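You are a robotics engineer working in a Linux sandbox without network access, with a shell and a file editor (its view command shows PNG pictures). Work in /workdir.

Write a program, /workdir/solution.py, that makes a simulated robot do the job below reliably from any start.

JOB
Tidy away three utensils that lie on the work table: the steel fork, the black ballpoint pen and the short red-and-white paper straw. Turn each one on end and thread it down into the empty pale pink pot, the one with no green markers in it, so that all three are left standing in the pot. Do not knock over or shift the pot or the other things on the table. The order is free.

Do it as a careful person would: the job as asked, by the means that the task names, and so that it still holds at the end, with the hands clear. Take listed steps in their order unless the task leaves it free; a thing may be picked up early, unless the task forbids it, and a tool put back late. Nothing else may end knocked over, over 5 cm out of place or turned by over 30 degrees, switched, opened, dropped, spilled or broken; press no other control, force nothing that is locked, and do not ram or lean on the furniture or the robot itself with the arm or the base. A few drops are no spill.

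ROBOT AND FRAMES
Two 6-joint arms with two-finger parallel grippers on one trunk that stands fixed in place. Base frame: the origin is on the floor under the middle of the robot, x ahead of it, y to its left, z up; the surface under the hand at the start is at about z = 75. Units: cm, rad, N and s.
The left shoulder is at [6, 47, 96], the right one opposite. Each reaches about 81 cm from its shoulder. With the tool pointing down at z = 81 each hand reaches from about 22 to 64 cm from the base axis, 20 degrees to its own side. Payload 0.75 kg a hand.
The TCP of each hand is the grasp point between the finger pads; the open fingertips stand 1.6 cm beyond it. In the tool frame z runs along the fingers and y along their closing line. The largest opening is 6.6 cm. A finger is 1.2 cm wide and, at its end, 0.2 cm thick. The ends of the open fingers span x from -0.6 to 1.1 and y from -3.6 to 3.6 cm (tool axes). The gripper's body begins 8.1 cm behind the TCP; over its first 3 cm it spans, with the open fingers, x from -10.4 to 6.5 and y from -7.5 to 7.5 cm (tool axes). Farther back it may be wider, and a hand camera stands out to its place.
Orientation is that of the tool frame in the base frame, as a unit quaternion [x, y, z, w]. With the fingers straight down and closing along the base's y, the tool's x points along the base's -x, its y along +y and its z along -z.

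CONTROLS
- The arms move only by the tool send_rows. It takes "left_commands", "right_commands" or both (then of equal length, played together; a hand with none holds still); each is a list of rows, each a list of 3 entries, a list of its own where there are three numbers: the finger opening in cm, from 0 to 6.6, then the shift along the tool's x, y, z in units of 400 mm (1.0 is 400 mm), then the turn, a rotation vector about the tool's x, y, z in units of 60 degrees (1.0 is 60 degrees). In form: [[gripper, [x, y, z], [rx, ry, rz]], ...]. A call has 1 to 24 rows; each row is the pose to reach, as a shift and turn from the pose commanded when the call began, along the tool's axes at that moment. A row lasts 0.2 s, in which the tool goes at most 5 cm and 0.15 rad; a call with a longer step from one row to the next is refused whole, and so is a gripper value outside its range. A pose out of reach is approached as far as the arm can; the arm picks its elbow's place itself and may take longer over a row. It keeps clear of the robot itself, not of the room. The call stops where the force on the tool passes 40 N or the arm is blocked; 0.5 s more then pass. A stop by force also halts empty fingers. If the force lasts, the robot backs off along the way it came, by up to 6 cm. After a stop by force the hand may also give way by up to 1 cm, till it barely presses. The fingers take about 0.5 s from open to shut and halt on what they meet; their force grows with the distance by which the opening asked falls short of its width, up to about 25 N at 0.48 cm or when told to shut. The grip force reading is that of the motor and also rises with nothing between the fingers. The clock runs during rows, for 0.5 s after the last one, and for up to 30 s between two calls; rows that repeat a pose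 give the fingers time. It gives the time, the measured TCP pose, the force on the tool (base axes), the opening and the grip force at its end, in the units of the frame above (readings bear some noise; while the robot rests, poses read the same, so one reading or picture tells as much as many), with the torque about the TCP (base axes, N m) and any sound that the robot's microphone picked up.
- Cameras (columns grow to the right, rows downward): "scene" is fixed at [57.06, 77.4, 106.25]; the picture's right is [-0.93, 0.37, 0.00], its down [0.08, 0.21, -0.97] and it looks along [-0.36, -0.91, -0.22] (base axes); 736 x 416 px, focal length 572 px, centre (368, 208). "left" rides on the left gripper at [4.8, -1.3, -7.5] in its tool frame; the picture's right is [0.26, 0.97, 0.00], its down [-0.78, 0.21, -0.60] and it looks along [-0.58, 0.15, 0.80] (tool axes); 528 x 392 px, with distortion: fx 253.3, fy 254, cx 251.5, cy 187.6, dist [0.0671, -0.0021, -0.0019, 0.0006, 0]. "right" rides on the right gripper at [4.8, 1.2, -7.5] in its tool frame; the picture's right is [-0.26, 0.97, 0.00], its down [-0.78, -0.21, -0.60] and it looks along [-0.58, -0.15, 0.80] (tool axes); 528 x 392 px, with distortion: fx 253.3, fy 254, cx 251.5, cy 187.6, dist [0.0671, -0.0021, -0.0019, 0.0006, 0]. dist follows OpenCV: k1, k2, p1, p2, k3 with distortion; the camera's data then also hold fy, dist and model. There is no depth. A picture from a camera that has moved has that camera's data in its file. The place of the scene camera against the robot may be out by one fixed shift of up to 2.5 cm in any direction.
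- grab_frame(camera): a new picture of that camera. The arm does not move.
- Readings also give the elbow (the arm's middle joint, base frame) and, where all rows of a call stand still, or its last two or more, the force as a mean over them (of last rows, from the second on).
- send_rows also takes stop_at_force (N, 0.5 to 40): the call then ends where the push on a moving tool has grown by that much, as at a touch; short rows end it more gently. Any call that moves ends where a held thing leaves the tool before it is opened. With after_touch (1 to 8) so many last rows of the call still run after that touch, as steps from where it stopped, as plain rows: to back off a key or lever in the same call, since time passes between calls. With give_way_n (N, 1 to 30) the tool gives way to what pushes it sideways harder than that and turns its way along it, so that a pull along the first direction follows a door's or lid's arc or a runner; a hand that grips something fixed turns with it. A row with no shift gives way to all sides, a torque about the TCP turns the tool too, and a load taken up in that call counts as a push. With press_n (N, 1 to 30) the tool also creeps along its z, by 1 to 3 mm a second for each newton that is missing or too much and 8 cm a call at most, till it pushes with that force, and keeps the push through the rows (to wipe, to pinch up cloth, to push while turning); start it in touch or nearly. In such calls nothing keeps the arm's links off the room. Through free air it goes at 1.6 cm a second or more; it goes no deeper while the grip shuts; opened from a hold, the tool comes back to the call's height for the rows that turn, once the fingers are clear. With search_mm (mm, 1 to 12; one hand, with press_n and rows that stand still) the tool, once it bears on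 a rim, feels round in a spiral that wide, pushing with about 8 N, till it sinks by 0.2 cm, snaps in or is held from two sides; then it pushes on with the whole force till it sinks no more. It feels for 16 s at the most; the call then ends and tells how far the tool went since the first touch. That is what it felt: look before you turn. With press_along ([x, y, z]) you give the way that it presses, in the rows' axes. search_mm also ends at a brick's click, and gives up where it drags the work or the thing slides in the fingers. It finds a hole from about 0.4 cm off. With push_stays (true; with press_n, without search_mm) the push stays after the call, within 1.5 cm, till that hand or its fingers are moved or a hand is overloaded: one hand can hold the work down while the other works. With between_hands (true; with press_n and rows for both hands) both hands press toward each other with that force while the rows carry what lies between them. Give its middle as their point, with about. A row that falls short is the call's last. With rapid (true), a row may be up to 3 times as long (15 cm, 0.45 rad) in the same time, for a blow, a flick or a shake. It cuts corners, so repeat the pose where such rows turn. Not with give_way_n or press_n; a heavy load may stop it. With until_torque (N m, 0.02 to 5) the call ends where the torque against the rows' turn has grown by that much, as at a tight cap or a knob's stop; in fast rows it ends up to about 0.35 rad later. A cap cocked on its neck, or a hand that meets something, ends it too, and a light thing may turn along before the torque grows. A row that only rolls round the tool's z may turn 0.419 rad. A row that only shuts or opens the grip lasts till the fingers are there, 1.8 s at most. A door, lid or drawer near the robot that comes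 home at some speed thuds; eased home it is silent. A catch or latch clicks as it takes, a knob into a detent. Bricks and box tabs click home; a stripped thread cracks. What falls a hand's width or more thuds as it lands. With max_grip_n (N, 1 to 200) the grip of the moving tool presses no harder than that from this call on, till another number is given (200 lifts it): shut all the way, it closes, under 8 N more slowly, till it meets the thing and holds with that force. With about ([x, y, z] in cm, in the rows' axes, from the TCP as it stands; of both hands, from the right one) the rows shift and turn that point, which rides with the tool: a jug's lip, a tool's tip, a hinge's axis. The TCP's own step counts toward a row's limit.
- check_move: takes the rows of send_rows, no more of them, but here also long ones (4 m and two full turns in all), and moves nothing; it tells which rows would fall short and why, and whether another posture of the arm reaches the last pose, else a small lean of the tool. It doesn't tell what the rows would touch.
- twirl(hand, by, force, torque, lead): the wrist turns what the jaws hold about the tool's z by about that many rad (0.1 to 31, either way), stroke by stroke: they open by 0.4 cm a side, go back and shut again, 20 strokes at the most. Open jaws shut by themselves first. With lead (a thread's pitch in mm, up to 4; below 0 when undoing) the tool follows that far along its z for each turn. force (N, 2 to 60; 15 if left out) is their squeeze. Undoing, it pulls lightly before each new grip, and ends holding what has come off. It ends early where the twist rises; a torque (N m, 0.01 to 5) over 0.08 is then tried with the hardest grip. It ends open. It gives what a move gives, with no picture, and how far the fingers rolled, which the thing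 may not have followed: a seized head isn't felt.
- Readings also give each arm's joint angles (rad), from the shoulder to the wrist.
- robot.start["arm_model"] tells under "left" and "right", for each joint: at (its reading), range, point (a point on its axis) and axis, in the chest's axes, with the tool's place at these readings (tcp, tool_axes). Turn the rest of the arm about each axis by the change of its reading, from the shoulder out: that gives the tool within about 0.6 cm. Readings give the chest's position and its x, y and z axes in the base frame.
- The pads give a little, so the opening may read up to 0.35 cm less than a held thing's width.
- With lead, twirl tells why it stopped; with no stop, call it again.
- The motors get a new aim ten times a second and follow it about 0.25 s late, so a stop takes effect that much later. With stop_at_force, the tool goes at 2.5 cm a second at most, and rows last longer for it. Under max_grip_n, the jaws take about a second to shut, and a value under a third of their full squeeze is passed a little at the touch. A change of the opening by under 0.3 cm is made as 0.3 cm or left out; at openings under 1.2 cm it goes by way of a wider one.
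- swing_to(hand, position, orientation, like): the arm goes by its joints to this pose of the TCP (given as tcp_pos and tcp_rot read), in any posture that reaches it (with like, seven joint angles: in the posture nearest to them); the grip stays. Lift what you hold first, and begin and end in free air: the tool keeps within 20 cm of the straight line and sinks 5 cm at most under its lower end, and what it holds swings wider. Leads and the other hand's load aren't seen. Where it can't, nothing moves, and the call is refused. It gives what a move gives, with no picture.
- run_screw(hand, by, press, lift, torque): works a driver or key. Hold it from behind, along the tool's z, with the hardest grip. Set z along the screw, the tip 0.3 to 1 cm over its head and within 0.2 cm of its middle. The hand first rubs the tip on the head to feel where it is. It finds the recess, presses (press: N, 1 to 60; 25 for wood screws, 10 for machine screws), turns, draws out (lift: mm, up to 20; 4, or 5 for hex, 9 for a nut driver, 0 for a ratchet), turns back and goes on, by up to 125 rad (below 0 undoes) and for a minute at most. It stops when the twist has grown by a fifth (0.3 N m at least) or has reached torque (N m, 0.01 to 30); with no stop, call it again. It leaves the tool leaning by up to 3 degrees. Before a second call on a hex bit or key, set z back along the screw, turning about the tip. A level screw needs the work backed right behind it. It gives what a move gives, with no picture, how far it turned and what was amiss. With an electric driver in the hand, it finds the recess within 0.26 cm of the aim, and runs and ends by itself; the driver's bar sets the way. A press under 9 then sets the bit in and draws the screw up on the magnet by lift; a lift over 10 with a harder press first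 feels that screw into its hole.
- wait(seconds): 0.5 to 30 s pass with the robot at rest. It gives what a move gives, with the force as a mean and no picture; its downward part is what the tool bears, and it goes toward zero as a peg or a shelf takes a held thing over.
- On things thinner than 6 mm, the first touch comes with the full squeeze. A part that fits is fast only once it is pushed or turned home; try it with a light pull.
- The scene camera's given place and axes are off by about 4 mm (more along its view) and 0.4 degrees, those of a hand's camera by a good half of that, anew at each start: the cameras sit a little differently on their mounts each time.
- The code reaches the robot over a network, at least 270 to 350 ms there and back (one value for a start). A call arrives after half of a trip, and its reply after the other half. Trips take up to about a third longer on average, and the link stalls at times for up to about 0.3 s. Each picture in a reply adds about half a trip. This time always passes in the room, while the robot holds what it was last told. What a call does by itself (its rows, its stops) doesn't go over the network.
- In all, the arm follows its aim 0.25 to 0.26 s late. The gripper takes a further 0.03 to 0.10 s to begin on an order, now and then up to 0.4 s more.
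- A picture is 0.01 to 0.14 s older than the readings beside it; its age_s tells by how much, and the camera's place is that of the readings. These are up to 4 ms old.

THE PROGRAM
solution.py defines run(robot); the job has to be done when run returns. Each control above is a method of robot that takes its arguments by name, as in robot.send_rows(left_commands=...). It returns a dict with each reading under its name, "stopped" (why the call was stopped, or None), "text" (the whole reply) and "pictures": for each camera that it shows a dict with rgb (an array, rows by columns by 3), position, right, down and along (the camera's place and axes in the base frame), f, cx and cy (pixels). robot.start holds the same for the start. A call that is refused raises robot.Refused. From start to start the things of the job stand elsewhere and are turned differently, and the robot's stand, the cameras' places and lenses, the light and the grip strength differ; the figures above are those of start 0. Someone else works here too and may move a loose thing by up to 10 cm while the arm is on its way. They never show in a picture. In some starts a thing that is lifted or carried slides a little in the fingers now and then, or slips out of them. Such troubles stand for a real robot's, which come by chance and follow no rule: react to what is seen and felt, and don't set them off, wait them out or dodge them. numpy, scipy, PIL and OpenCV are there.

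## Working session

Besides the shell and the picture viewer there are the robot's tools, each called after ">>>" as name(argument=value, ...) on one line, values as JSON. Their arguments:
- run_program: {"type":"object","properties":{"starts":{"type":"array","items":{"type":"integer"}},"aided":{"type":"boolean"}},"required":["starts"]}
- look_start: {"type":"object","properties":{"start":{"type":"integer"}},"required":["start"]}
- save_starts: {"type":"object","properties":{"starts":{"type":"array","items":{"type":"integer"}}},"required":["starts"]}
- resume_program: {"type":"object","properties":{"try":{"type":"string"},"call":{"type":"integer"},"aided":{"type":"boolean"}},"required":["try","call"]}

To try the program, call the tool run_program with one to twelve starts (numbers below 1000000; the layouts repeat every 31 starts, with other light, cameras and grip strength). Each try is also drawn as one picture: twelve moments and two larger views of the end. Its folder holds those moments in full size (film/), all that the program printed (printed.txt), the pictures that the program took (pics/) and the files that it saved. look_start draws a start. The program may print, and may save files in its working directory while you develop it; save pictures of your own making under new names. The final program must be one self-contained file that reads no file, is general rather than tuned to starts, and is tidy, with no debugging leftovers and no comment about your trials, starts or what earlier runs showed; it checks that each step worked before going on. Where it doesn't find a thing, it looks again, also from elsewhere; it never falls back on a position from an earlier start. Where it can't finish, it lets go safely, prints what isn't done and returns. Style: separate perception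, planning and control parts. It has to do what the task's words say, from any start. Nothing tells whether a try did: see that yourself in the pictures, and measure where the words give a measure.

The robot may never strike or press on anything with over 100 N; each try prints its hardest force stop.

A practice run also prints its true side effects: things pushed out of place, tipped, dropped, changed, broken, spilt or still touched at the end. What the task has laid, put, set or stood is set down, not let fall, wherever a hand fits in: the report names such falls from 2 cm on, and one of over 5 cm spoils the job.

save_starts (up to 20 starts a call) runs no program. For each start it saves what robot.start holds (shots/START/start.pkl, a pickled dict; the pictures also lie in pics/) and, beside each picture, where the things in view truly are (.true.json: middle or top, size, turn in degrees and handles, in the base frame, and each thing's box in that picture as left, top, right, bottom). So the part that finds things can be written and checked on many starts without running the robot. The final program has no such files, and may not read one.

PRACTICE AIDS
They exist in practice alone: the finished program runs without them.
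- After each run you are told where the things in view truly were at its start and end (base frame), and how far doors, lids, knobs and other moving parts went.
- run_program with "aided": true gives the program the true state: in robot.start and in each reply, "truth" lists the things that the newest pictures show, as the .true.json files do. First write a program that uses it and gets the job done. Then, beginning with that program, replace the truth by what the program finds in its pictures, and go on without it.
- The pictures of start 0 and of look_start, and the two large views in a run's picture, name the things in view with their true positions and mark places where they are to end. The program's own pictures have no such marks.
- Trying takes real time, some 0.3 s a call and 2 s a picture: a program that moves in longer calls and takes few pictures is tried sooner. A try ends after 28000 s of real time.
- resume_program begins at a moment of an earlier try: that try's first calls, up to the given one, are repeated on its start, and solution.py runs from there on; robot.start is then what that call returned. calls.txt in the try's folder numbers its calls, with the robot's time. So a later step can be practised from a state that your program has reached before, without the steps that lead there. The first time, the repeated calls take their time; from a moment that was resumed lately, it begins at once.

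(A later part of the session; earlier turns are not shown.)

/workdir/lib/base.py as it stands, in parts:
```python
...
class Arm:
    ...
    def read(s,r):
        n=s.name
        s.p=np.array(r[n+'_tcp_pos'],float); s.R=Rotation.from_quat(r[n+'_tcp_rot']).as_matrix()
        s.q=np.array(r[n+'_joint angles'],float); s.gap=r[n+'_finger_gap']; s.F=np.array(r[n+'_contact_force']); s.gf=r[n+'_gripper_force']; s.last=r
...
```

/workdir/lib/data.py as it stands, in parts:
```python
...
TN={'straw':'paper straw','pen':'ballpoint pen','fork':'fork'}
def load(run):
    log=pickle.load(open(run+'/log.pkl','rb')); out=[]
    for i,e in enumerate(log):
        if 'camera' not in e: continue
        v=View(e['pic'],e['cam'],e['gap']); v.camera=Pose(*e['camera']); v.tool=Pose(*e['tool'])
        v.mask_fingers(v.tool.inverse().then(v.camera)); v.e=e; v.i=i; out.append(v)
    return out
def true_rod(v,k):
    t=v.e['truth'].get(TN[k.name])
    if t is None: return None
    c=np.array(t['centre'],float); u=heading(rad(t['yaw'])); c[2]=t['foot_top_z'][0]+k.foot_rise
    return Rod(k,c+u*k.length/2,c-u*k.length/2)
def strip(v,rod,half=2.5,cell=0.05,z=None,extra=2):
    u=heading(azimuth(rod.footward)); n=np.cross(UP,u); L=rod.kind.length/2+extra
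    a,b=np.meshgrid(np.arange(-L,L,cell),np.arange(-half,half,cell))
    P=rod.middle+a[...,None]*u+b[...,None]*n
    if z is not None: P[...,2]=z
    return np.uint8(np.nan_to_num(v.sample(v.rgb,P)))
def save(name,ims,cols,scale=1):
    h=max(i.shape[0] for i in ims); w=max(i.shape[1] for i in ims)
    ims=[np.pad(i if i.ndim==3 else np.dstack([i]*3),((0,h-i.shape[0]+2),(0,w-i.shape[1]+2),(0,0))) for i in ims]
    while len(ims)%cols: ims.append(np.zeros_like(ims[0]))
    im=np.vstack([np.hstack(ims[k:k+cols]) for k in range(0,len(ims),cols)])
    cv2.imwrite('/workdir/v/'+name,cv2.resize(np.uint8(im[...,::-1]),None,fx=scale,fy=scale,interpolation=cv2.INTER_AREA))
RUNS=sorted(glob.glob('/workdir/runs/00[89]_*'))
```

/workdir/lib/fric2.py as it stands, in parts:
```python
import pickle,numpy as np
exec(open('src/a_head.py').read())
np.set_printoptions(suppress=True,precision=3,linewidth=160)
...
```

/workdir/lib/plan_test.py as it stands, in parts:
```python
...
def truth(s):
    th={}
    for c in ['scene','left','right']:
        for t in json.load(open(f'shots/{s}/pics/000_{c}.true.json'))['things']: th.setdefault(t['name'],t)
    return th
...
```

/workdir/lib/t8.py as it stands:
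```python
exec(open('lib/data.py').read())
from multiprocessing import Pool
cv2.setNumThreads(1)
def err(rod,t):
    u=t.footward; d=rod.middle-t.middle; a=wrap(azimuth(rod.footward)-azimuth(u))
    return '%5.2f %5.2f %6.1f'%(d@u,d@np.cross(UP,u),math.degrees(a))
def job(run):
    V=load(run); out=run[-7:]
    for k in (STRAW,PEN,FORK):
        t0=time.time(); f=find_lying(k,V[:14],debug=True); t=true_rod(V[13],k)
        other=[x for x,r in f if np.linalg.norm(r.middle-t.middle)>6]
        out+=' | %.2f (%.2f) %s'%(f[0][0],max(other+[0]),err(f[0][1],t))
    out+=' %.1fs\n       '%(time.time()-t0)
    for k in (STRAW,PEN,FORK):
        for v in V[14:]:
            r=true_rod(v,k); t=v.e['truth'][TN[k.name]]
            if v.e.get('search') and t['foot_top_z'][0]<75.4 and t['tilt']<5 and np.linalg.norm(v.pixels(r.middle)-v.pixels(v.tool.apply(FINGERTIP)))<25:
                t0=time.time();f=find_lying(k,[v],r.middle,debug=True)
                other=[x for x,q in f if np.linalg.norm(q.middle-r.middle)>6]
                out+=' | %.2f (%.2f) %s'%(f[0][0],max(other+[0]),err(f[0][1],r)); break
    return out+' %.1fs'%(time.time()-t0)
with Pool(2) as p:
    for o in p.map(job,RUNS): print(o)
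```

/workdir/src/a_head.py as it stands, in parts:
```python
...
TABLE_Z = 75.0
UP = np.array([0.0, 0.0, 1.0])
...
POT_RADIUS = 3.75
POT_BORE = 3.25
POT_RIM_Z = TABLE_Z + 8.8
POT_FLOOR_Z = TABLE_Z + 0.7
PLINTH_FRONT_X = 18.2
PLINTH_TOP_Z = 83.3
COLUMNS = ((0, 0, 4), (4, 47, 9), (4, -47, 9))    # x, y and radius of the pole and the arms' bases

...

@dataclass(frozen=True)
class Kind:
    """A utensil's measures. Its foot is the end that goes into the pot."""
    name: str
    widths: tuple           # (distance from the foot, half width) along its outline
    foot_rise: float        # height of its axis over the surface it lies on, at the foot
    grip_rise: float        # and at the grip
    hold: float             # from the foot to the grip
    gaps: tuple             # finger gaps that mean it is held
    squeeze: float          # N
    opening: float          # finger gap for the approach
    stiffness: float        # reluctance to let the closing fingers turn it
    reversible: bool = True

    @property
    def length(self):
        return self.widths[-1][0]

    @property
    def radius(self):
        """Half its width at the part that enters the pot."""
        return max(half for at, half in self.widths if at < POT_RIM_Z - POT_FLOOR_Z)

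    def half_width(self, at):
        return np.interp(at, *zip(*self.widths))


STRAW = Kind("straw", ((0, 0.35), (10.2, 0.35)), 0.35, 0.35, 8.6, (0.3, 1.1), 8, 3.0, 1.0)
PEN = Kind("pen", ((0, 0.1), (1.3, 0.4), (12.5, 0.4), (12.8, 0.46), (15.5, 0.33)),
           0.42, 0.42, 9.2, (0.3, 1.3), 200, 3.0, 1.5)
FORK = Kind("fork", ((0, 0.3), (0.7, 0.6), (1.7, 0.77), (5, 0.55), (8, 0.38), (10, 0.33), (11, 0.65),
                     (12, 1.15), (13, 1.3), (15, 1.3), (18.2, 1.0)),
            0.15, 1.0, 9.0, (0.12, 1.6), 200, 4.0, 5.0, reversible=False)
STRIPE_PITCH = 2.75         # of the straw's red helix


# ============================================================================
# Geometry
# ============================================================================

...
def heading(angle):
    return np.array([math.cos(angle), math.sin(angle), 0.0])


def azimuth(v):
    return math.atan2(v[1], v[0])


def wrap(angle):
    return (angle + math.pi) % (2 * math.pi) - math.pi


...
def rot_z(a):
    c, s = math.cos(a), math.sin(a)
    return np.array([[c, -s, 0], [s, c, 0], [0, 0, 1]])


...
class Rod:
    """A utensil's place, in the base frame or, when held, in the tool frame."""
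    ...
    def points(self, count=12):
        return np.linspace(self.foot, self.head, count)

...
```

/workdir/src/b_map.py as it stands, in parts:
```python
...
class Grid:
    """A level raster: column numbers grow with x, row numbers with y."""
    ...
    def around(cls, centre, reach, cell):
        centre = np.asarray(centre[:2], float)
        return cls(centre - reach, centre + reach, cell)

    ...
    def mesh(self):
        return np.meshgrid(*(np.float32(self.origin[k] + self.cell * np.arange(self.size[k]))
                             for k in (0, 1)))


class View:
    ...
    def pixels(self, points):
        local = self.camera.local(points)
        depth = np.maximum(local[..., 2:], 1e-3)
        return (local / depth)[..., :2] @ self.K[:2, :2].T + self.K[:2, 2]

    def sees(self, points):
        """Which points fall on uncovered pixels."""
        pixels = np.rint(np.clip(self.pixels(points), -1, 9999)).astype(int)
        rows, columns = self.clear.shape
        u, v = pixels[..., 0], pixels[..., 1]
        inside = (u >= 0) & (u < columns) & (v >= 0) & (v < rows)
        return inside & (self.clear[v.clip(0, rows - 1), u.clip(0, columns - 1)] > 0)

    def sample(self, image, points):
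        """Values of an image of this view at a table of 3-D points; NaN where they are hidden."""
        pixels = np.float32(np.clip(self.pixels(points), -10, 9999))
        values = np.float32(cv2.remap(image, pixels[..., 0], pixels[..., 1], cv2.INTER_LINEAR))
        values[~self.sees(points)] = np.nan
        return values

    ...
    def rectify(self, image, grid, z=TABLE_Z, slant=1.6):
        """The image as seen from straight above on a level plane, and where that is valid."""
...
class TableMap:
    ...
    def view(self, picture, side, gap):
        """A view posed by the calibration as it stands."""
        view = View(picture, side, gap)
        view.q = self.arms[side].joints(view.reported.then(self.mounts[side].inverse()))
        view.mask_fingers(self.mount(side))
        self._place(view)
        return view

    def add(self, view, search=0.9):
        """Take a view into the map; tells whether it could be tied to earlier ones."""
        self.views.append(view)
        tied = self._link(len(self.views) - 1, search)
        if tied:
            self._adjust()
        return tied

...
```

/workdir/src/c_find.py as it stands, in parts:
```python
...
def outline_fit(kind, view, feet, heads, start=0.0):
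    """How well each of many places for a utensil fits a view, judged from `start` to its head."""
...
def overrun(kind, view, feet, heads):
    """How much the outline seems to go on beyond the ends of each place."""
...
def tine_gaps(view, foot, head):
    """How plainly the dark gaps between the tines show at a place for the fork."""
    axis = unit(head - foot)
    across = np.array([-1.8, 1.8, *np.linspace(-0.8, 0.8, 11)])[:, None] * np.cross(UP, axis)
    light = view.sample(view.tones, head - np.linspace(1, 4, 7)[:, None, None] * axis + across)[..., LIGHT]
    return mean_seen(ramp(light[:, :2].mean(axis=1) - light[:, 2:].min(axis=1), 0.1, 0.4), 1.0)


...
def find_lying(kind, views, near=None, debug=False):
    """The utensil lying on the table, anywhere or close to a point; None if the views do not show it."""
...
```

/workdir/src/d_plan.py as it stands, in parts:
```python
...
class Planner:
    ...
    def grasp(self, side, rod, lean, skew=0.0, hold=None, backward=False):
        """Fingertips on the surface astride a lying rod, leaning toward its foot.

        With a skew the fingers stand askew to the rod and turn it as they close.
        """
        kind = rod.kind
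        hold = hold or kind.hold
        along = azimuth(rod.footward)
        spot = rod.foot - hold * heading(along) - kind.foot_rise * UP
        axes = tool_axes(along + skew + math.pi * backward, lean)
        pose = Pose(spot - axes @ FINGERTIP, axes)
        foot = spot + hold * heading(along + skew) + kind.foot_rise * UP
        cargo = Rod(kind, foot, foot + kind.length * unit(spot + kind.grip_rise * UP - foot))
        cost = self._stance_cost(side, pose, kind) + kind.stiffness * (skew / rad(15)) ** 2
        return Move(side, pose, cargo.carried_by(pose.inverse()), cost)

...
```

```bash
cd /workdir; cat > lib/t10.py <<'E'
exec(open('lib/data.py').read())
ims=[]
for run in [RUNS[k] for k in (0,7,8,9)]:
    V=load(run)[:14]; f=find_lying(FORK,V,debug=True); t=true_rod(V[13],FORK)
    good=[(x,r) for x,r in f if np.linalg.norm(r.middle-t.middle)<2][:1]; bad=[(x,r) for x,r in f if np.linalg.norm(r.middle-t.middle)>6][:1]
    for x,r in good+bad:
        line=r.points(); views=sorted(V, key=lambda view: -view.sees(line).mean() ** 4 / np.linalg.norm(view.camera.p - r.middle))[:3]
        for v in views:
            up=np.array([0,0,75.675-r.foot[2]]); a,b=r.foot+up,r.head+up
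            print(run[-7:],'%.2f'%x,r.middle,v.i,'%.2f %.2f %.2f'%(outline_fit(FORK,v,a[None],b[None])[0],overrun(FORK,v,a[None],b[None])[0],tine_gaps(v,a,b)),v.camera.p-r.middle)
            ims.append(strip(v,r,half=2.5,cell=0.05,z=75.675))
save('a.png',ims,3)
E
python lib/t10.py
```

```text
_start0 0.51 [45.02 -8.28 75.15] 9 0.81 0.04 0.23 [-16.38   6.69  36.23]
_start0 0.51 [45.02 -8.28 75.15] 4 0.58 0.00 0.22 [-0.4  33.67 33.18]
_start0 0.51 [45.02 -8.28 75.15] 11 0.76 0.04 0.44 [ -0.44 -17.12  33.2 ]
_start0 0.46 [73.31 47.66 75.15] 0 0.75 0.09 0.28 [-43.9   -6.92  37.72]
_start0 0.46 [73.31 47.66 75.15] 1 0.69 0.04 0.13 [-43.34 -27.03  37.55]
_start0 0.46 [73.31 47.66 75.15] 3 0.35 0.00 0.00 [-35.37 -39.32  31.06]
start41 0.57 [ 26.22 -37.59  75.15] 8 0.77 0.00 0.49 [ 3.72 17.47 37.3 ]
start41 0.57 [ 26.22 -37.59  75.15] 7 0.64 0.00 0.00 [ 3.37 -2.79 37.25]
start41 0.57 [ 26.22 -37.59  75.15] 12 0.52 0.00 0.45 [16.07  6.48 35.89]
start41 0.61 [62.43 57.   75.15] 0 0.71 0.36 1.00 [-33.17 -16.07  37.47]
start41 0.61 [62.43 57.   75.15] 6 0.00 0.00 0.00 [-17.38 -35.62  33.31]
start41 0.61 [62.43 57.   75.15] 1 0.00 0.00 0.00 [-32.22 -35.93  37.66]
start47 0.53 [50.22 -8.87 75.15] 11 0.79 0.01 0.46 [ -5.29 -16.48  33.04]
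start47 0.53 [50.22 -8.87 75.15] 9 0.80 0.02 0.21 [-21.37   7.36  35.96]
start47 0.53 [50.22 -8.87 75.15] 4 0.50 0.23 0.57 [-5.7  33.63 32.74]
start47 0.55 [17.91  5.99 75.15] 5 0.54 0.05 1.00 [24.03 25.08 35.53]
start47 0.55 [17.91  5.99 75.15] 12 0.02 0.02 0.00 [ 24.41 -37.14  35.84]
start47 0.55 [17.91  5.99 75.15] 6 0.15 0.04 0.67 [26.65 14.93 33.06]
start48 0.57 [ 25.69 -38.    75.15] 8 0.86 0.00 0.32 [ 4.45 17.36 37.15]
start48 0.57 [ 25.69 -38.    75.15] 7 0.62 0.00 0.00 [ 3.98 -2.78 37.15]
start48 0.57 [ 25.69 -38.    75.15] 12 0.57 0.00 0.43 [16.11  6.74 35.57]
start48 0.57 [ 66.69 -37.4   75.15] 7 0.69 0.19 0.57 [-37.02  -3.38  37.15]
start48 0.57 [ 66.69 -37.4   75.15] 8 0.70 0.33 0.82 [-36.55  16.76  37.15]
start48 0.57 [ 66.69 -37.4   75.15] 4 0.21 0.37 0.00 [-21.47  63.8   32.95]
```

View /workdir/v/a.png

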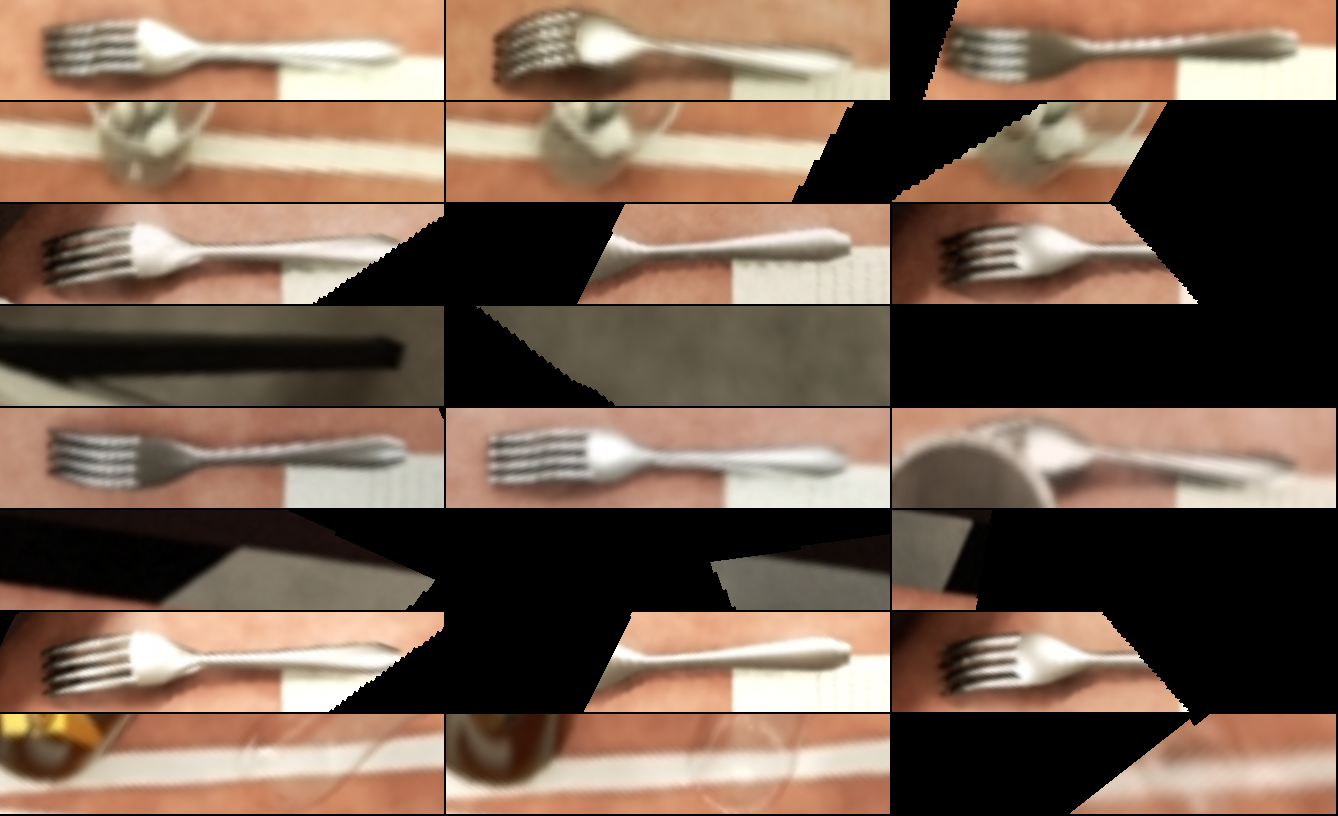

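```bash
cd /workdir; python - <<'E'
s=open('src/a_head.py').read()
a=s.index('@dataclass(frozen=True)\nclass Kind'); b=s.index('# ====',a)
s=s[:a]+'''@dataclass(frozen=True)
class Kind:
    """A utensil's measures. Its foot is the end that goes into the pot."""
    name: str
    profile: tuple          # (distance from the foot, half width, height of its axis when lying)
    hold: float             # from the foot to the grip
    gaps: tuple             # finger gaps that mean it is held
    squeeze: float          # N
    opening: float          # finger gap for the approach
    stiffness: float        # reluctance to let the closing fingers turn it
    reversible: bool = True

    @property
    def length(self):
        return self.profile[-1][0]

    @property
    def radius(self):
        """Half the width of the part that enters the pot."""
        return max(half for at, half, _ in self.profile if at < POT_RIM_Z - POT_FLOOR_Z)

    def half_width(self, at):
        return np.interp(at, *np.array(self.profile).T[:2])

    def rise(self, at):
        return np.interp(at, *np.array(self.profile).T[::2])


STRAW = Kind("straw", ((0, 0.35, 0.35), (10.2, 0.35, 0.35)), 8.6, (0.3, 1.1), 8, 3.0, 1.0)
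PEN = Kind("pen", ((0, 0.1, 0.42), (1.3, 0.4, 0.42), (12.5, 0.4, 0.42), (12.8, 0.46, 0.42), (15.5, 0.33, 0.42)),
           9.2, (0.3, 1.3), 200, 3.0, 1.5)
FORK = Kind("fork", ((0, 0.3, 0.15), (0.7, 0.6, 0.2), (1.7, 0.77, 0.3), (5, 0.55, 0.55), (8, 0.38, 0.8),
                     (10, 0.33, 0.97), (11, 0.65, 1.05), (12, 1.15, 1.1), (13, 1.3, 1.2), (15, 1.3, 1.2),
                     (16.5, 1.17, 0.9), (18.2, 1.0, 0.25)),
            9.0, (0.12, 1.6), 200, 4.0, 5.0, reversible=False)
STRIPE_PITCH = 2.75         # of the straw's red helix


'''+s[b:]
s=s.replace("PLINTH_TOP_Z = 83.3\n","PLINTH_BOTTOM_Z = 77.0\nPLINTH_TOP_Z = 83.3\n")
open('src/a_head.py','w').write(s)
s=open('src/b_map.py').read()
s=s.replace('''        """Which points fall on uncovered pixels."""
''','''        """Which points are in the picture and covered by neither the fingers nor the plinth."""
        x, z, eye = points[..., 0], points[..., 2], self.camera.p
        exposed = (x > PLINTH_FRONT_X) | ((PLINTH_FRONT_X - x) * (eye[2] - z) < (PLINTH_BOTTOM_Z - z) * (eye[0] - x))
''').replace("return inside & (self.clear","return exposed & inside & (self.clear")
open('src/b_map.py','w').write(s)
s=open('src/d_plan.py').read()
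s=s.replace("kind.foot_rise","kind.rise(0)").replace("kind.grip_rise","kind.rise(hold)")
open('src/d_plan.py','w').write(s)
for f in ('lib/data.py','exp/truth.py'):
    s=open(f).read(); s=s.replace(".foot_rise",".rise(0)"); open(f,'w').write(s)
E
cat > src/c_find.py <<'E'


# ============================================================================
# Perception: finding things
# ============================================================================

LIGHT, WARMTH, CRIMSON = range(3)
EDGE_IN, EDGE_OUT = 0.22, 0.34      # how far inside and outside an outline its tones are compared
WORKSPACE = ((PLINTH_FRONT_X - 4, -62), (74, 62))
LIKELY, SURE = 0.35, 0.62           # fits that are worth a closer look, and that settle it


def ramp(value, start, end):
    return np.clip((value - start) / (end - start), 0, 1)


def mean_seen(values, credit=0.0):
    """Mean along the last axis; a hidden value (NaN) counts as that share of the mean of the others."""
    hidden = np.isnan(values).mean(axis=-1)
    return np.nan_to_num(values).mean(axis=-1) * (1 + credit * hidden / np.maximum(1 - hidden, 0.4))


def top_view(views, grid, z):
    """Median of the views' tones as seen from above on a level plane; NaN where none sees it."""
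    layers = []
    for view in views:
        flat, valid = view.rectify(view.tones, grid, z)
        layers.append(np.where(valid[..., None], flat, np.nan))
    layers = np.sort(layers, axis=0)
    count = np.isfinite(layers).sum(axis=0, keepdims=True)
    return sum(np.take_along_axis(layers, k, axis=0)[0] for k in (np.maximum(count - 1, 0) // 2, count // 2)) / 2


# ---- utensils ----

def edge_evidence(kind, inner, outer):
    """How much the tones on either side of an edge speak for the outline of that utensil."""
    step = inner - outer
    if kind is STRAW:
        return 2 * ramp(step[..., CRIMSON], 0.12, 0.5)      # only half of its length is red
    table_or_paper = np.maximum(ramp(outer[..., WARMTH], 0.3, 0.45), ramp(outer[..., LIGHT], 4.5, 4.8))
    greyer = ramp(-step[..., WARMTH], 0.05, 0.25)
    if kind is PEN:
        darker = ramp(-step[..., LIGHT], 0.1, 0.55) * ramp(inner[..., LIGHT], 4.9, 4.5)
        return np.maximum(darker, 0.5 * greyer) * table_or_paper
    shaded = ramp(np.abs(step[..., LIGHT]), 0.06, 0.26)
    return np.maximum(greyer, 0.8 * shaded) * ramp(inner[..., WARMTH], 0.8, 0.6) * table_or_paper


def outline_fit(kind, view, feet, heads, start=0.0, lying=False):
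    """How well each of many places for a utensil fits a view, judged from `start` to its head."""
    at = np.linspace(start + 0.2, kind.length - 0.2, 36)
    axis = (heads - feet)[:, None] / kind.length
    centres = feet[:, None] + at[:, None] * axis + lying * kind.rise(at)[:, None] * UP
    across = np.cross(axis, UP if lying and kind is FORK else centres - view.camera.p)
    across /= np.linalg.norm(across, axis=-1, keepdims=True)
    half = kind.half_width(at)[:, None]
    sides = []
    for way in (across, -across):
        inner = view.sample(view.tones, centres + np.maximum(half - EDGE_IN, 0) * way)
        outer = view.sample(view.tones, centres + (half + EDGE_OUT) * way)
        sides.append(mean_seen(edge_evidence(kind, inner, outer).reshape(len(feet), 3, -1), 0.85))
    thirds = 0.7 * np.minimum(*sides) + 0.3 * np.maximum(*sides)
    return np.mean(np.sqrt(thirds), axis=-1) ** 2


def overrun(kind, view, feet, heads):
    """How much the outline seems to go on beyond the ends of each lying place."""
    beyond = np.array([0.3, 0.6, 1.0, 1.6, 2.4])[:, None]
    axis = (heads - feet)[:, None] / kind.length
    across = np.cross(UP, axis) * (2 * kind.radius + 0.2)
    total = 0
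    for centres in (feet[:, None] - beyond * axis, heads[:, None] + beyond * axis):
        inner, *outers = (view.sample(view.tones, centres + kind.rise(0) * UP + way * across) for way in (0, 1, -1))
        total = total + mean_seen(np.minimum(*(edge_evidence(kind, inner, outer) for outer in outers))) / 2
    return total


def rough_places(kind, top, grid, count=8):
    """The likeliest (middle, azimuth of the head) of a utensil in a top view."""
    along, lateral = 0.6, (EDGE_IN + EDGE_OUT) / 3
    at = np.arange(0.3, kind.length, along)
    rows = np.rint((kind.half_width(at) - EDGE_IN).clip(0) / lateral).astype(int)
    kernel = np.zeros((2 * rows.max() + 1, len(at)), np.float32)
    kernel[rows.max() + rows, np.arange(len(at))] = 1 / len(at)
    reach = grid.cell * np.hypot(*grid.size) / 2
    centre = grid.places(np.array(grid.size) / 2)
    lattice = np.stack(np.meshgrid(np.arange(-reach, reach, along), np.arange(-reach, reach, lateral)), axis=-1)
    found = []
    for angle in np.radians(np.arange(0, 180, 3)):
        places = centre + lattice @ rot_z(angle)[:2, :2].T
        cells = np.float32(grid.cells(places))
        turned = cv2.remap(top, cells[..., 0], cells[..., 1], cv2.INTER_LINEAR, borderValue=(np.nan,) * 3)
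        edges = [np.nan_to_num(edge_evidence(kind, turned, np.roll(turned, shift, axis=0))) for shift in (-3, 3)]
        for way in (1, -1):
            scores = np.minimum(cv2.filter2D(edges[0], -1, kernel[:, ::way]),
                                cv2.filter2D(edges[1], -1, kernel[::-1, ::way]))
            for _ in range(2):
                _, score, _, (column, row) = cv2.minMaxLoc(scores)
                found.append((score, places[row, column], angle + (way < 0) * math.pi))
                scores[max(row - 15, 0):row + 15, max(column - 15, 0):column + 15] = 0
    chosen = []
    for score, middle, angle in sorted(found, key=lambda entry: -entry[0]):
        if score > 0.2 and all(np.linalg.norm(middle - other) > 4 or abs(wrap(angle - turn)) > 0.5
                               for other, turn in chosen):
            chosen.append((middle, angle))
    return chosen[:count]


def refine_lying(kind, views, middle, angle):
    """The best-fitting place near a rough one, as (fit, rod)."""
    middle = np.r_[middle, TABLE_Z + 0.1]
    line = middle + np.linspace(-0.5, 0.5, 12)[:, None] * kind.length * heading(angle)
    views = sorted(views, key=lambda view: -view.sees(line).mean() ** 4 / np.linalg.norm(view.camera.p - middle))
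    views = [view for view in views[:2] if view.sees(line).mean() > 0.9] or views[:1]
    lattice = np.array(list(itertools.product(np.linspace(-1.5, 1.5, 7), *[np.linspace(-0.5, 0.5, 7)] * 2)))
    for scale in (1.0, 0.45, 0.2):
        steps, forward, left = scale * lattice, heading(angle), heading(angle + math.pi / 2)
        feet = middle + (steps[:, :1] - kind.length / 2) * forward + steps[:, 1:2] * left
        heads = middle + (steps[:, :1] + kind.length / 2) * forward + steps[:, 2:] * left
        fits = np.mean([outline_fit(kind, view, feet, heads, lying=True) * (1 - 0.6 * overrun(kind, view, feet, heads))
                        for view in views], axis=0)
        weights = np.exp((fits - fits.max()) / 0.01)
        foot, head = (weights @ ends / weights.sum() for ends in (feet, heads))
        middle, angle = (foot + head) / 2, azimuth(head - foot)
    middle = middle + kind.rise(0) * UP
    if kind is STRAW:
        middle = middle + stripe_centre(views[0], middle, angle) * heading(angle)
    half = heading(angle) * kind.length / 2
    return fits.max(), Rod(kind, middle - half, middle + half)


def stripe_centre(view, middle, angle, step=0.05):
    """Where along its axis the straw's middle is, from where its stripes are cut off."""
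    at = np.arange(-STRAW.length / 2 - 1.5, STRAW.length / 2 + 1.5, step)
    crimson = view.sample(view.tones, (middle + at[:, None] * heading(angle))[None])[0, :, CRIMSON]
    if not np.isfinite(crimson).all():
        return 0.0
    red = ramp(crimson, *np.percentile(crimson, [30, 85]) + [0, 1e-3])
    wave = np.exp(2j * math.pi * at / STRIPE_PITCH)
    stripes = (wave * np.conj(red @ wave)).real > 0
    gain = np.convolve(stripes * (2 * red - 1), np.ones(round(STRAW.length / step)), "valid")
    best = np.flatnonzero(gain > gain.max() - 1.0)
    return (best.mean() - (len(gain) - 1) / 2) * step


def find_lying(kind, views, near=None):
    """Sightings (fit, rod) of a utensil on the table, anywhere or close to a point; the best first."""
    grid = Grid(*WORKSPACE, 0.2) if near is None else Grid.around(near, 11 + kind.length / 2, 0.15)
    top = top_view(views, grid, TABLE_Z + 0.1 + kind.rise(kind.length / 2))
    sightings = [refine_lying(kind, views, *place) for place in rough_places(kind, top, grid)]
    return sorted((entry for entry in sightings if entry[0] > LIKELY), key=lambda entry: -entry[0])


def find_standing(kind, pot, views):
    """The best sighting (fit, rod) of a utensil that stands in the pot and leans on its rim."""
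    room = POT_BORE - kind.radius + 0.3
    spots = [(x, y, POT_FLOOR_Z - POT_RIM_Z) for x, y in itertools.product(np.arange(-3, 3.1, 0.5), repeat=2)
             if math.hypot(x, y) < room]
    rests = [(POT_BORE - 0.4) * heading(angle) for angle in np.radians(np.arange(0, 360, 3))]
    spots, rests = np.repeat(spots, len(rests), axis=0), np.tile(rests, (len(spots), 1))
    axes = (rests - spots) / np.linalg.norm(rests - spots, axis=1, keepdims=True)
    leaning = np.sum(axes * rests, axis=1) > 0.7
    feet, heads = (pot + spots)[leaning], (pot + spots + kind.length * axes)[leaning]
    start = 3.0 if kind is STRAW else 10.0
    fits = np.mean([outline_fit(kind, view, feet, heads, start) for view in views], axis=0)
    best = fits.argmax()
    return fits[best], Rod(kind, feet[best], heads[best])


# ---- the pot ----

def rim_fit(view, grid):
    """For each cell, how much the view shows the pot's pale rim centred there."""
    margin = math.ceil(4.3 / grid.cell)
    wide = Grid(grid.places((-margin, -margin)), grid.places(np.add(grid.size, margin)), grid.cell)
    flat, valid = view.rectify(view.tones, wide, POT_RIM_Z, slant=2.0)
    pale = np.where(valid, flat[..., LIGHT] - 0.4 * flat[..., WARMTH], np.nan)
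    middle = (POT_RADIUS + POT_BORE) / 2
    votes = []
    for angle in np.linspace(0, 2 * math.pi, 32, endpoint=False):
        inner, rim, outer = (cv2.getRectSubPix(pale, grid.size, tuple(
            (np.array(wide.size) - 1) / 2 + radius * heading(angle)[:2] / grid.cell))
            for radius in (middle - 0.55, middle, middle + 0.55))
        votes.append(np.sqrt(ramp(rim - inner, 0.02, 0.25) * (0.2 + 0.8 * ramp(rim - outer, 0.0, 0.25))))
    return mean_seen(np.stack(votes, axis=-1), 0.5)


def green_share(view, centre):
    """Share of green in and over a pot's mouth."""
    flat, valid = view.rectify(view.tones, Grid.around(centre, 5, 0.2), POT_RIM_Z, slant=2.0)
    return np.mean(valid & (flat[..., CRIMSON] < -0.7) & (flat[..., WARMTH] < 0.2))


def find_pot(views, near=None):
    """Sightings (fit, middle of the rim) of a pot without green markers; the best first."""
    grid = Grid(*WORKSPACE, 0.25) if near is None else Grid.around(near, 12, 0.2)
    fits = np.array([rim_fit(view, grid) for view in views])
    sightings = []
    for _ in range(3):
        index, row, column = np.unravel_index(fits.argmax(), fits.shape)
        fits[:, max(row - 12, 0):row + 12, max(column - 12, 0):column + 12] = 0
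        fine = Grid.around(grid.places((column, row)), 0.5, 0.06)
        close = rim_fit(views[index], fine)
        weights = np.exp((close - close.max()) / 0.03)
        centre = np.array([np.average(axis, weights=weights) for axis in fine.mesh()] + [POT_RIM_Z])
        if close.max() > LIKELY and green_share(views[index], centre) < 0.01:
            sightings.append((close.max(), centre))
    return sorted(sightings, key=lambda entry: -entry[0])
E
sed -i 's/,debug=True//g' lib/t8.py; python - <<'E'
s=open('/workdir/lib/t9.py').read()
s='''exec(open('lib/data.py').read())
from multiprocessing import Pool
cv2.setNumThreads(1)
def job(run):
    V=load(run); out=run[-7:]; st=''
    for i,v in enumerate(V):
        if V[i-1].e.get('tag')=='in':
            c=np.array(v.e['truth']['pen pot']['centre']); p=find_pot([v],c)[0][1]
            st+=' ||'
            for k in (STRAW,PEN,FORK):
                fit,rod=find_standing(k,p,[v]); t=v.e['truth'][TN[k.name]]
                st+=' %.2f'%fit
                if t['tilt']>20: st+='[%.1f]'%np.linalg.norm(rod.middle-p*[1,1,0]-t['centre']+c*[1,1,0])
    return out+st
with Pool(2) as p:
    for o in p.map(job,RUNS): print(o)
'''
open('/workdir/lib/t9.py','w').write(s)
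E
python lib/t8.py; python lib/t9.py
```

```text
_start0 | 0.95 (0.00)  0.32  0.14 -180.0 | 0.96 (0.72)  0.16  0.19  179.9 | 0.72 (0.45) -0.04  0.35   -0.9 3.1s
        | 1.07 (0.00)  0.59  0.22  179.1 | 0.93 (0.37)  0.08  0.20    0.9 | 0.85 (0.00)  0.21  0.18   -0.5 0.6s
_start3 | 0.98 (0.00)  0.00  0.69   -0.6 | 0.98 (0.55)  0.37 -0.40   -0.9 | 0.79 (0.49)  0.31 -0.62   -1.6 3.0s
        | 1.08 (0.00) -0.11  0.72  178.8 | 1.00 (0.00)  0.33 -0.28  179.5 | 0.86 (0.39) -0.02 -0.21    0.8 0.6s
start32 | 0.89 (0.00)  0.23  0.12  179.5 | 0.97 (0.70) -0.31 -0.36   -0.1 | 0.79 (0.46) -0.46 -0.22   -1.1 3.1s
        | 1.05 (0.00)  0.31  0.15  178.7 | 0.98 (0.00) -0.28 -0.28 -179.6 | 0.93 (0.42) -0.61  0.15    1.0 0.6s
start35 | 0.96 (0.00)  0.32 -0.61   -1.0 | 0.98 (0.58) -0.65  0.17    0.1 | 0.65 (0.47)  0.00 -0.13    0.1 3.0s
        | 1.02 (0.00)  0.18 -0.62   -1.6 | 1.00 (0.35) -0.73  0.14 -179.9 | 0.85 (0.38)  0.01 -0.12    1.2 0.6s
start36 | 0.94 (0.00)  0.25 -0.23   -0.5 | 0.99 (0.00) -0.51  0.18   -0.5 | 0.78 (0.48) -0.35  0.03   -1.4 2.9s
        | 1.04 (0.00)  0.30 -0.20   -1.5 | 0.96 (0.00) -0.48  0.21   -0.5 | 0.92 (0.00) -0.56  0.06   -0.8 0.6s
start37 | 0.77 (0.00) -0.37  0.43  179.6 | 0.95 (0.57)  0.24 -0.25 -179.8 | 0.87 (0.54)  0.27  0.34   -0.5 3.0s
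        | 1.00 (0.00) -0.22  0.47   -0.9 | 1.00 (0.35)  0.24 -0.30  180.0 | 0.84 (0.00) -0.32  0.68    1.9 0.6s
start38 | 0.98 (0.00) -0.55 -0.02   -1.5 | 0.98 (0.70) -0.31  0.67   -1.6 | 0.78 (0.53)  0.21 -0.62   -1.5 3.0s
        | 1.07 (0.00) -0.54 -0.05   -1.8 | 0.90 (0.38) -0.22  0.53   -1.0 | 0.91 (0.00)  0.08 -0.40   -0.1 0.6s
start41 | 0.92 (0.00)  0.09  0.24 -179.5 | 0.99 (0.64) -0.07  0.18 -179.8 | 0.81 (0.60)  0.05  0.55    1.5 2.9s
        | 1.05 (0.00) -0.42  0.27    0.5 | 1.00 (0.00) -0.08  0.27   -0.0 | 0.88 (0.38)  0.53  0.28   -0.5 0.6s
start47 | 0.77 (0.00)  0.82 -0.22   -0.5 | 0.93 (0.52)  0.33  0.45   -0.6 | 0.76 (0.35)  0.36 -0.32    0.8 2.9s
        | 0.97 (0.00)  0.96 -0.17  178.7 | 1.00 (0.00)  0.40  0.45   -1.1 | 0.92 (0.00)  0.20 -0.18    0.5 0.6s
start48 | 0.94 (0.00) -0.07 -0.11   -0.3 | 1.00 (0.59)  0.10 -0.30    0.4 | 0.90 (0.64) -0.05 -0.10    1.3 2.9s
        | 0.99 (0.00) -0.10 -0.11   -0.3 | 0.99 (0.00)  0.11 -0.31    0.6 | 0.88 (0.00)  0.36 -0.32   -0.4 0.6s
start51 | 0.84 (0.00) -0.18 -0.17    0.2 | 1.00 (0.62) -0.15  0.02    0.2 | 0.75 (0.00)  0.07  0.21    1.3 2.8s
        | 1.02 (0.00) -0.09 -0.17  179.5 | 1.00 (0.00) -0.05 -0.05    0.3 | 0.91 (0.00) -0.07  0.03   -0.4 0.6s
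start56 | 0.92 (0.00)  0.60 -0.05   -0.1 | 0.97 (0.56) -0.60 -0.26   -0.3 | 0.74 (0.53) -0.62 -0.17   -1.1 2.9s
        | 1.15 (0.00)  0.57  0.00   -1.0 | 1.00 (0.00) -0.61 -0.11    0.2 | 0.88 (0.00) -0.90 -0.17    1.5 0.6s
start57 | 0.84 (0.00) -0.06  0.17 -179.5 | 0.95 (0.58)  0.29  0.00    0.1 | 0.62 (0.54) -0.35  0.12   -0.4 2.9s
        | 0.96 (0.00)  0.07  0.18 -179.7 | 1.00 (0.00)  0.23 -0.11 -179.5 | 0.84 (0.00) -0.54  0.14    2.0 0.6s
start61 | 1.03 (0.00)  1.01  0.51   -1.7 | 1.00 (0.48) -0.44  0.84   -1.1 | 0.93 (0.59)  0.11 -0.87   -1.2 2.8s
        | 1.09 (0.65)  1.04  0.58   -1.8 | 1.00 (0.37) -0.37  0.91   -1.3 | 0.89 (0.41)  0.10 -0.89   -1.4 0.6s
_start0 || 0.98[0.3] 0.28 0.08 || 0.95[0.4] 1.00[1.1] 0.17 || 0.99[0.6] 0.92[0.2] 0.66[1.5]
_start3 || 1.07[0.2] 0.33 0.29 || 1.09[0.2] 1.00[1.3] 0.54 || 1.25[0.3] 0.95[1.2] 0.65[1.5]
start32 || 1.06[0.1] 0.24 0.17 || 1.06[0.6] 0.95[0.1] 0.28 || 1.02[0.5] 0.90[0.4] 0.87[0.9]
start35 || 1.01[0.4] 0.25 0.21 || 1.15[0.4] 1.00[0.4] 0.44 || 1.10[0.4] 1.00[1.0] 0.77[0.9]
start36 || 1.18[0.2] 0.19 0.20 || 0.41[1.4] 1.00[1.5] 0.29 || 1.12[0.3] 0.99[0.2] 0.72[0.4]
start37 || 1.07[0.8] 0.36 0.21 || 1.01[1.1] 1.00[0.6] 0.24 || 1.23[1.5] 1.00[0.5] 0.75[0.5]
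start38 || 1.21[0.2] 0.24 0.17 || 1.22[0.3] 1.00[1.3] 0.23 || 1.25[0.2] 1.00[1.4] 0.70[1.3]
start41 || 1.19[0.2] 0.30 0.27 || 1.18[0.2] 1.00[0.2] 0.30 || 1.24[0.2] 0.97[0.8] 0.77[1.5]
start47 || 0.96[0.5] 0.18 0.25 || 0.90[0.8] 0.99[1.3] 0.43 || 1.01[0.6] 0.67[0.2] 0.71[1.7]
start48 || 1.16[0.3] 0.09 0.25 || 1.14[0.3] 1.00[1.1] 0.30 || 1.16[0.2] 0.97[0.7] 0.73[1.6]
start51 || 0.95[1.4] 0.24 0.30 || 0.90[0.4] 1.00[0.8] 0.50 || 0.96[0.4] 1.00[0.3] 0.79[0.7]
start56 || 1.12[0.1] 0.08 0.15 || 1.25[0.2] 0.98[1.3] 0.39 || 1.20[1.1] 0.94[1.0] 0.86[0.8]
start57 || 0.82[1.5] 0.35 0.23 || 0.83[0.2] 1.00[1.2] 0.28 || 0.83[0.3] 1.00[0.5] 0.68[0.6]
start61 || 1.10[0.1] 0.05 0.14 || 1.07[0.2] 0.99[1.3] 0.22 || 1.12[0.3] 0.58[1.2] 0.78[1.2]
```

```bash
cd /workdir; grep -h standing runs/009_*/notes.txt | awk 'NR%3==0' | head -14; cat runs/009_start32/notes.txt; grep -h settled runs/009*/notes.txt | awk '{printf "%s ", $0} NR%4==0{print ""}'
```

```text
117   standing ([36.0, 10.6, 83.5], -152.0, 54, [75.7, 91.4])
127   standing ([30.8, 2.1, 83.1], -166.0, 50, [75.6, 90.6])
113   standing ([40.5, 14.5, 83.0], -164.0, 48, [75.7, 90.2])
114   standing ([27.2, -3.1, 82.9], -172.0, 48, [75.7, 90.1])
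112   standing ([37.0, 17.1, 82.9], 112.0, 47, [75.7, 90.1])
131   standing ([25.3, -22.8, 82.9], -177.0, 47, [75.7, 90.1])
130   standing ([45.0, 3.1, 82.9], -165.0, 47, [75.7, 90.1])
169   standing ([38.0, -21.1, 82.9], -179.0, 47, [75.7, 90.1])
143   standing ([46.9, 10.8, 82.9], 164.0, 48, [75.7, 90.2])
110   standing ([35.8, -1.3, 82.9], -165.0, 47, [75.7, 90.1])
107   standing ([23.5, 17.6, 83.0], -124.0, 50, [75.6, 90.5])
110   standing ([39.8, -3.9, 83.0], -179.0, 50, [75.5, 90.5])
 38   grasp straw left lean 40 cost 0.6 
 40   above miss [-0.    0.02  0.09]
 41   trimmed [-0.03 -0.08  0.11]
 44   settled [ 0.09 -0.15 -0.2 ]
 46    closed gap 0.65 true-pred(tool) [-0.21  0.01 -0.02] tilt 0 pred -0 yaw 174.0 pred -6 foot z 75.3 pred 75.6
 48    lifted gap 0.65 true-pred(tool) [-0.19  0.03 -0.03] tilt 0 pred -0 yaw 174.0 pred -6 foot z 78.5 pred 78.8
 51    standoff gap 0.65 true-pred(tool) [ 0.55 -0.   -0.05] tilt 65 pred 65 yaw 1.0 pred -180 foot z 86.5 pred 86.4
 51   insert turn -0 lean 34 cost 0.9
 52   mouth miss [-0.28 -0.36 -0.01]
 55    mouth gap 0.65 true-pred(tool) [ 0.54 -0.06 -0.09] tilt 74 pred 74 yaw 1.0 pred -179 foot z 85.0 pred 84.8
 56   in miss [ 0.01 -0.09 -0.07]
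 57    in gap 0.65 true-pred(tool) [0.58 0.01 0.03] tilt 74 pred 74 yaw 1.0 pred -180 foot z 76.4 pred 76.2
 61   standing ([35.4, 10.3, 80.5], 0.0, 66, [75.7, 85.4])
 65   grasp pen left lean 35 cost 2.5 
 67   above miss [ 0.18 -0.16 -0.05]
 69   trimmed [ 0.21 -0.04 -0.03]
 72   settled [ 0.06 -0.07 -0.07]
 74    closed gap 0.68 true-pred(tool) [-0.05 -0.25 -0.16] tilt 1 pred 0 yaw -63.0 pred 117 foot z 75.0 pred 75.3
 76    lifted gap 0.68 true-pred(tool) [ 0.02 -0.32 -0.14] tilt 1 pred 1 yaw -63.0 pred 117 foot z 78.0 pred 78.3
 81    standoff gap 0.68 true-pred(tool) [ 0.25 -0.08 -0.03] tilt 60 pred 60 yaw 0.0 pred -180 foot z 87.4 pred 87.6
 81   insert turn -0 lean 45 cost 1.4
 82   mouth miss [-0.06 -0.14 -0.04]
 83    mouth gap 0.68 true-pred(tool) [ 0.29 -0.11  0.11] tilt 80 pred 80 yaw 2.0 pred -179 foot z 84.8 pred 84.8
 84   in miss [-0.07 -0.22 -0.1 ]
 85    in gap 0.68 true-pred(tool) [ 0.27 -0.05  0.1 ] tilt 80 pred 80 yaw 1.0 pred -178 foot z 76.1 pred 76.0
 89   standing ([35.7, 10.4, 82.2], -12.0, 59, [75.6, 88.9])
 93   grasp fork right lean 30 cost 5.2 
 95   above miss [-0.04  0.2   0.05]
 98   trimmed [-0.11 -0.2  -0.32]
101   settled [ 0.03  0.35 -0.05]
103    closed gap 0.9 true-pred(tool) [ 0.08  0.02 -0.03] tilt 0 pred 4 yaw -1.0 pred -0 foot z 75.0 pred 75.1
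105    lifted gap 0.8 true-pred(tool) [ 0.03  0.04 -0.21] tilt 7 pred 5 yaw -1.0 pred -0 foot z 77.0 pred 77.9
109    standoff gap 0.8 true-pred(tool) [ 0.75  0.27 -0.34] tilt 46 pred 59 yaw -151.0 pred -150 foot z 92.1 pred 90.8
109   insert turn 30 lean 45 cost 4.8
110   mouth miss [-0.21  0.02  0.03]
111    mouth gap 0.8 true-pred(tool) [ 0.76  0.25 -0.25] tilt 67 pred 80 yaw -152.0 pred -151 foot z 85.8 pred 84.8
112   in miss [-0.14  0.02 -0.13]
113    in gap 0.78 true-pred(tool) [ 0.77  0.24 -0.22] tilt 66 pred 80 yaw -152.0 pred -151 foot z 77.1 pred 76.1
117   standing ([36.0, 10.6, 83.5], -152.0, 54, [75.7, 91.4])
 44   settled [ 0.09 -0.15 -0.2 ]  72   settled [ 0.06 -0.07 -0.07] 101   settled [ 0.03  0.35 -0.05]  44   settled [ 0.16 -0.06 -0.06] 
 69   settled [-0.12  0.04  0.01]  93   settled [-0.02 -0.01 -0.19] 110   settled [0.13 0.39 0.1 ]  46   settled [ 0.18 -0.21  0.01] 
 71   settled [ 0.03 -0.06 -0.04]  98   settled [ 0.13 -0.25  0.1 ]  46   settled [ 0.02 -0.1  -0.14]  73   settled [-0.01 -0.21  0.22] 
 98   settled [-0.01  0.21 -0.35]  44   settled [ 0.12 -0.02 -0.25]  66   settled [ 0.37 -0.07 -0.14]  90   settled [-0.08 -0.31 -0.22] 
 46   settled [ 0.37 -0.01 -0.08]  70   settled [-0.07  0.21 -0.08]  94   settled [-0.18  0.08 -0.11] 115   settled [-0.03  0.09 -0.09] 
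 43   settled [-0.   -0.05 -0.15]  67   settled [ 0.48 -0.06 -0.03]  96   settled [ 0.04  0.06 -0.18] 114   settled [-0.02  0.09 -0.12] 
 43   settled [ 0.28 -0.04 -0.1 ]  65   settled [ 0.06  0.17 -0.02]  87   settled [-0.19 -0.1  -0.12] 107   settled [ 0.08  0.13 -0.13] 
122   settled [ 0.71  0.56 -0.03] 136   settled [ 0.59  0.36 -0.05] 152   settled [0.92 0.57 0.  ]  44   settled [ 0.17 -0.32 -0.05] 
 74   settled [ 0.14 -0.21  0.25] 101   settled [ 0.35 -0.32  0.03] 127   settled [ 0.03 -0.23 -0.03]  44   settled [-0.    0.08 -0.28] 
 71   settled [0.06 0.04 0.28]  94   settled [-0.09 -0.   -0.23]  44   settled [ 0.08 -0.22 -0.08]  68   settled [-0.05  0.01  0.01] 
 91   settled [-0.18 -0.02 -0.36]  44   settled [ 0.26 -0.03 -0.23]  69   settled [ 0.16 -0.32  0.24]  94   settled [ 0.18  0.42 -0.21] 
```

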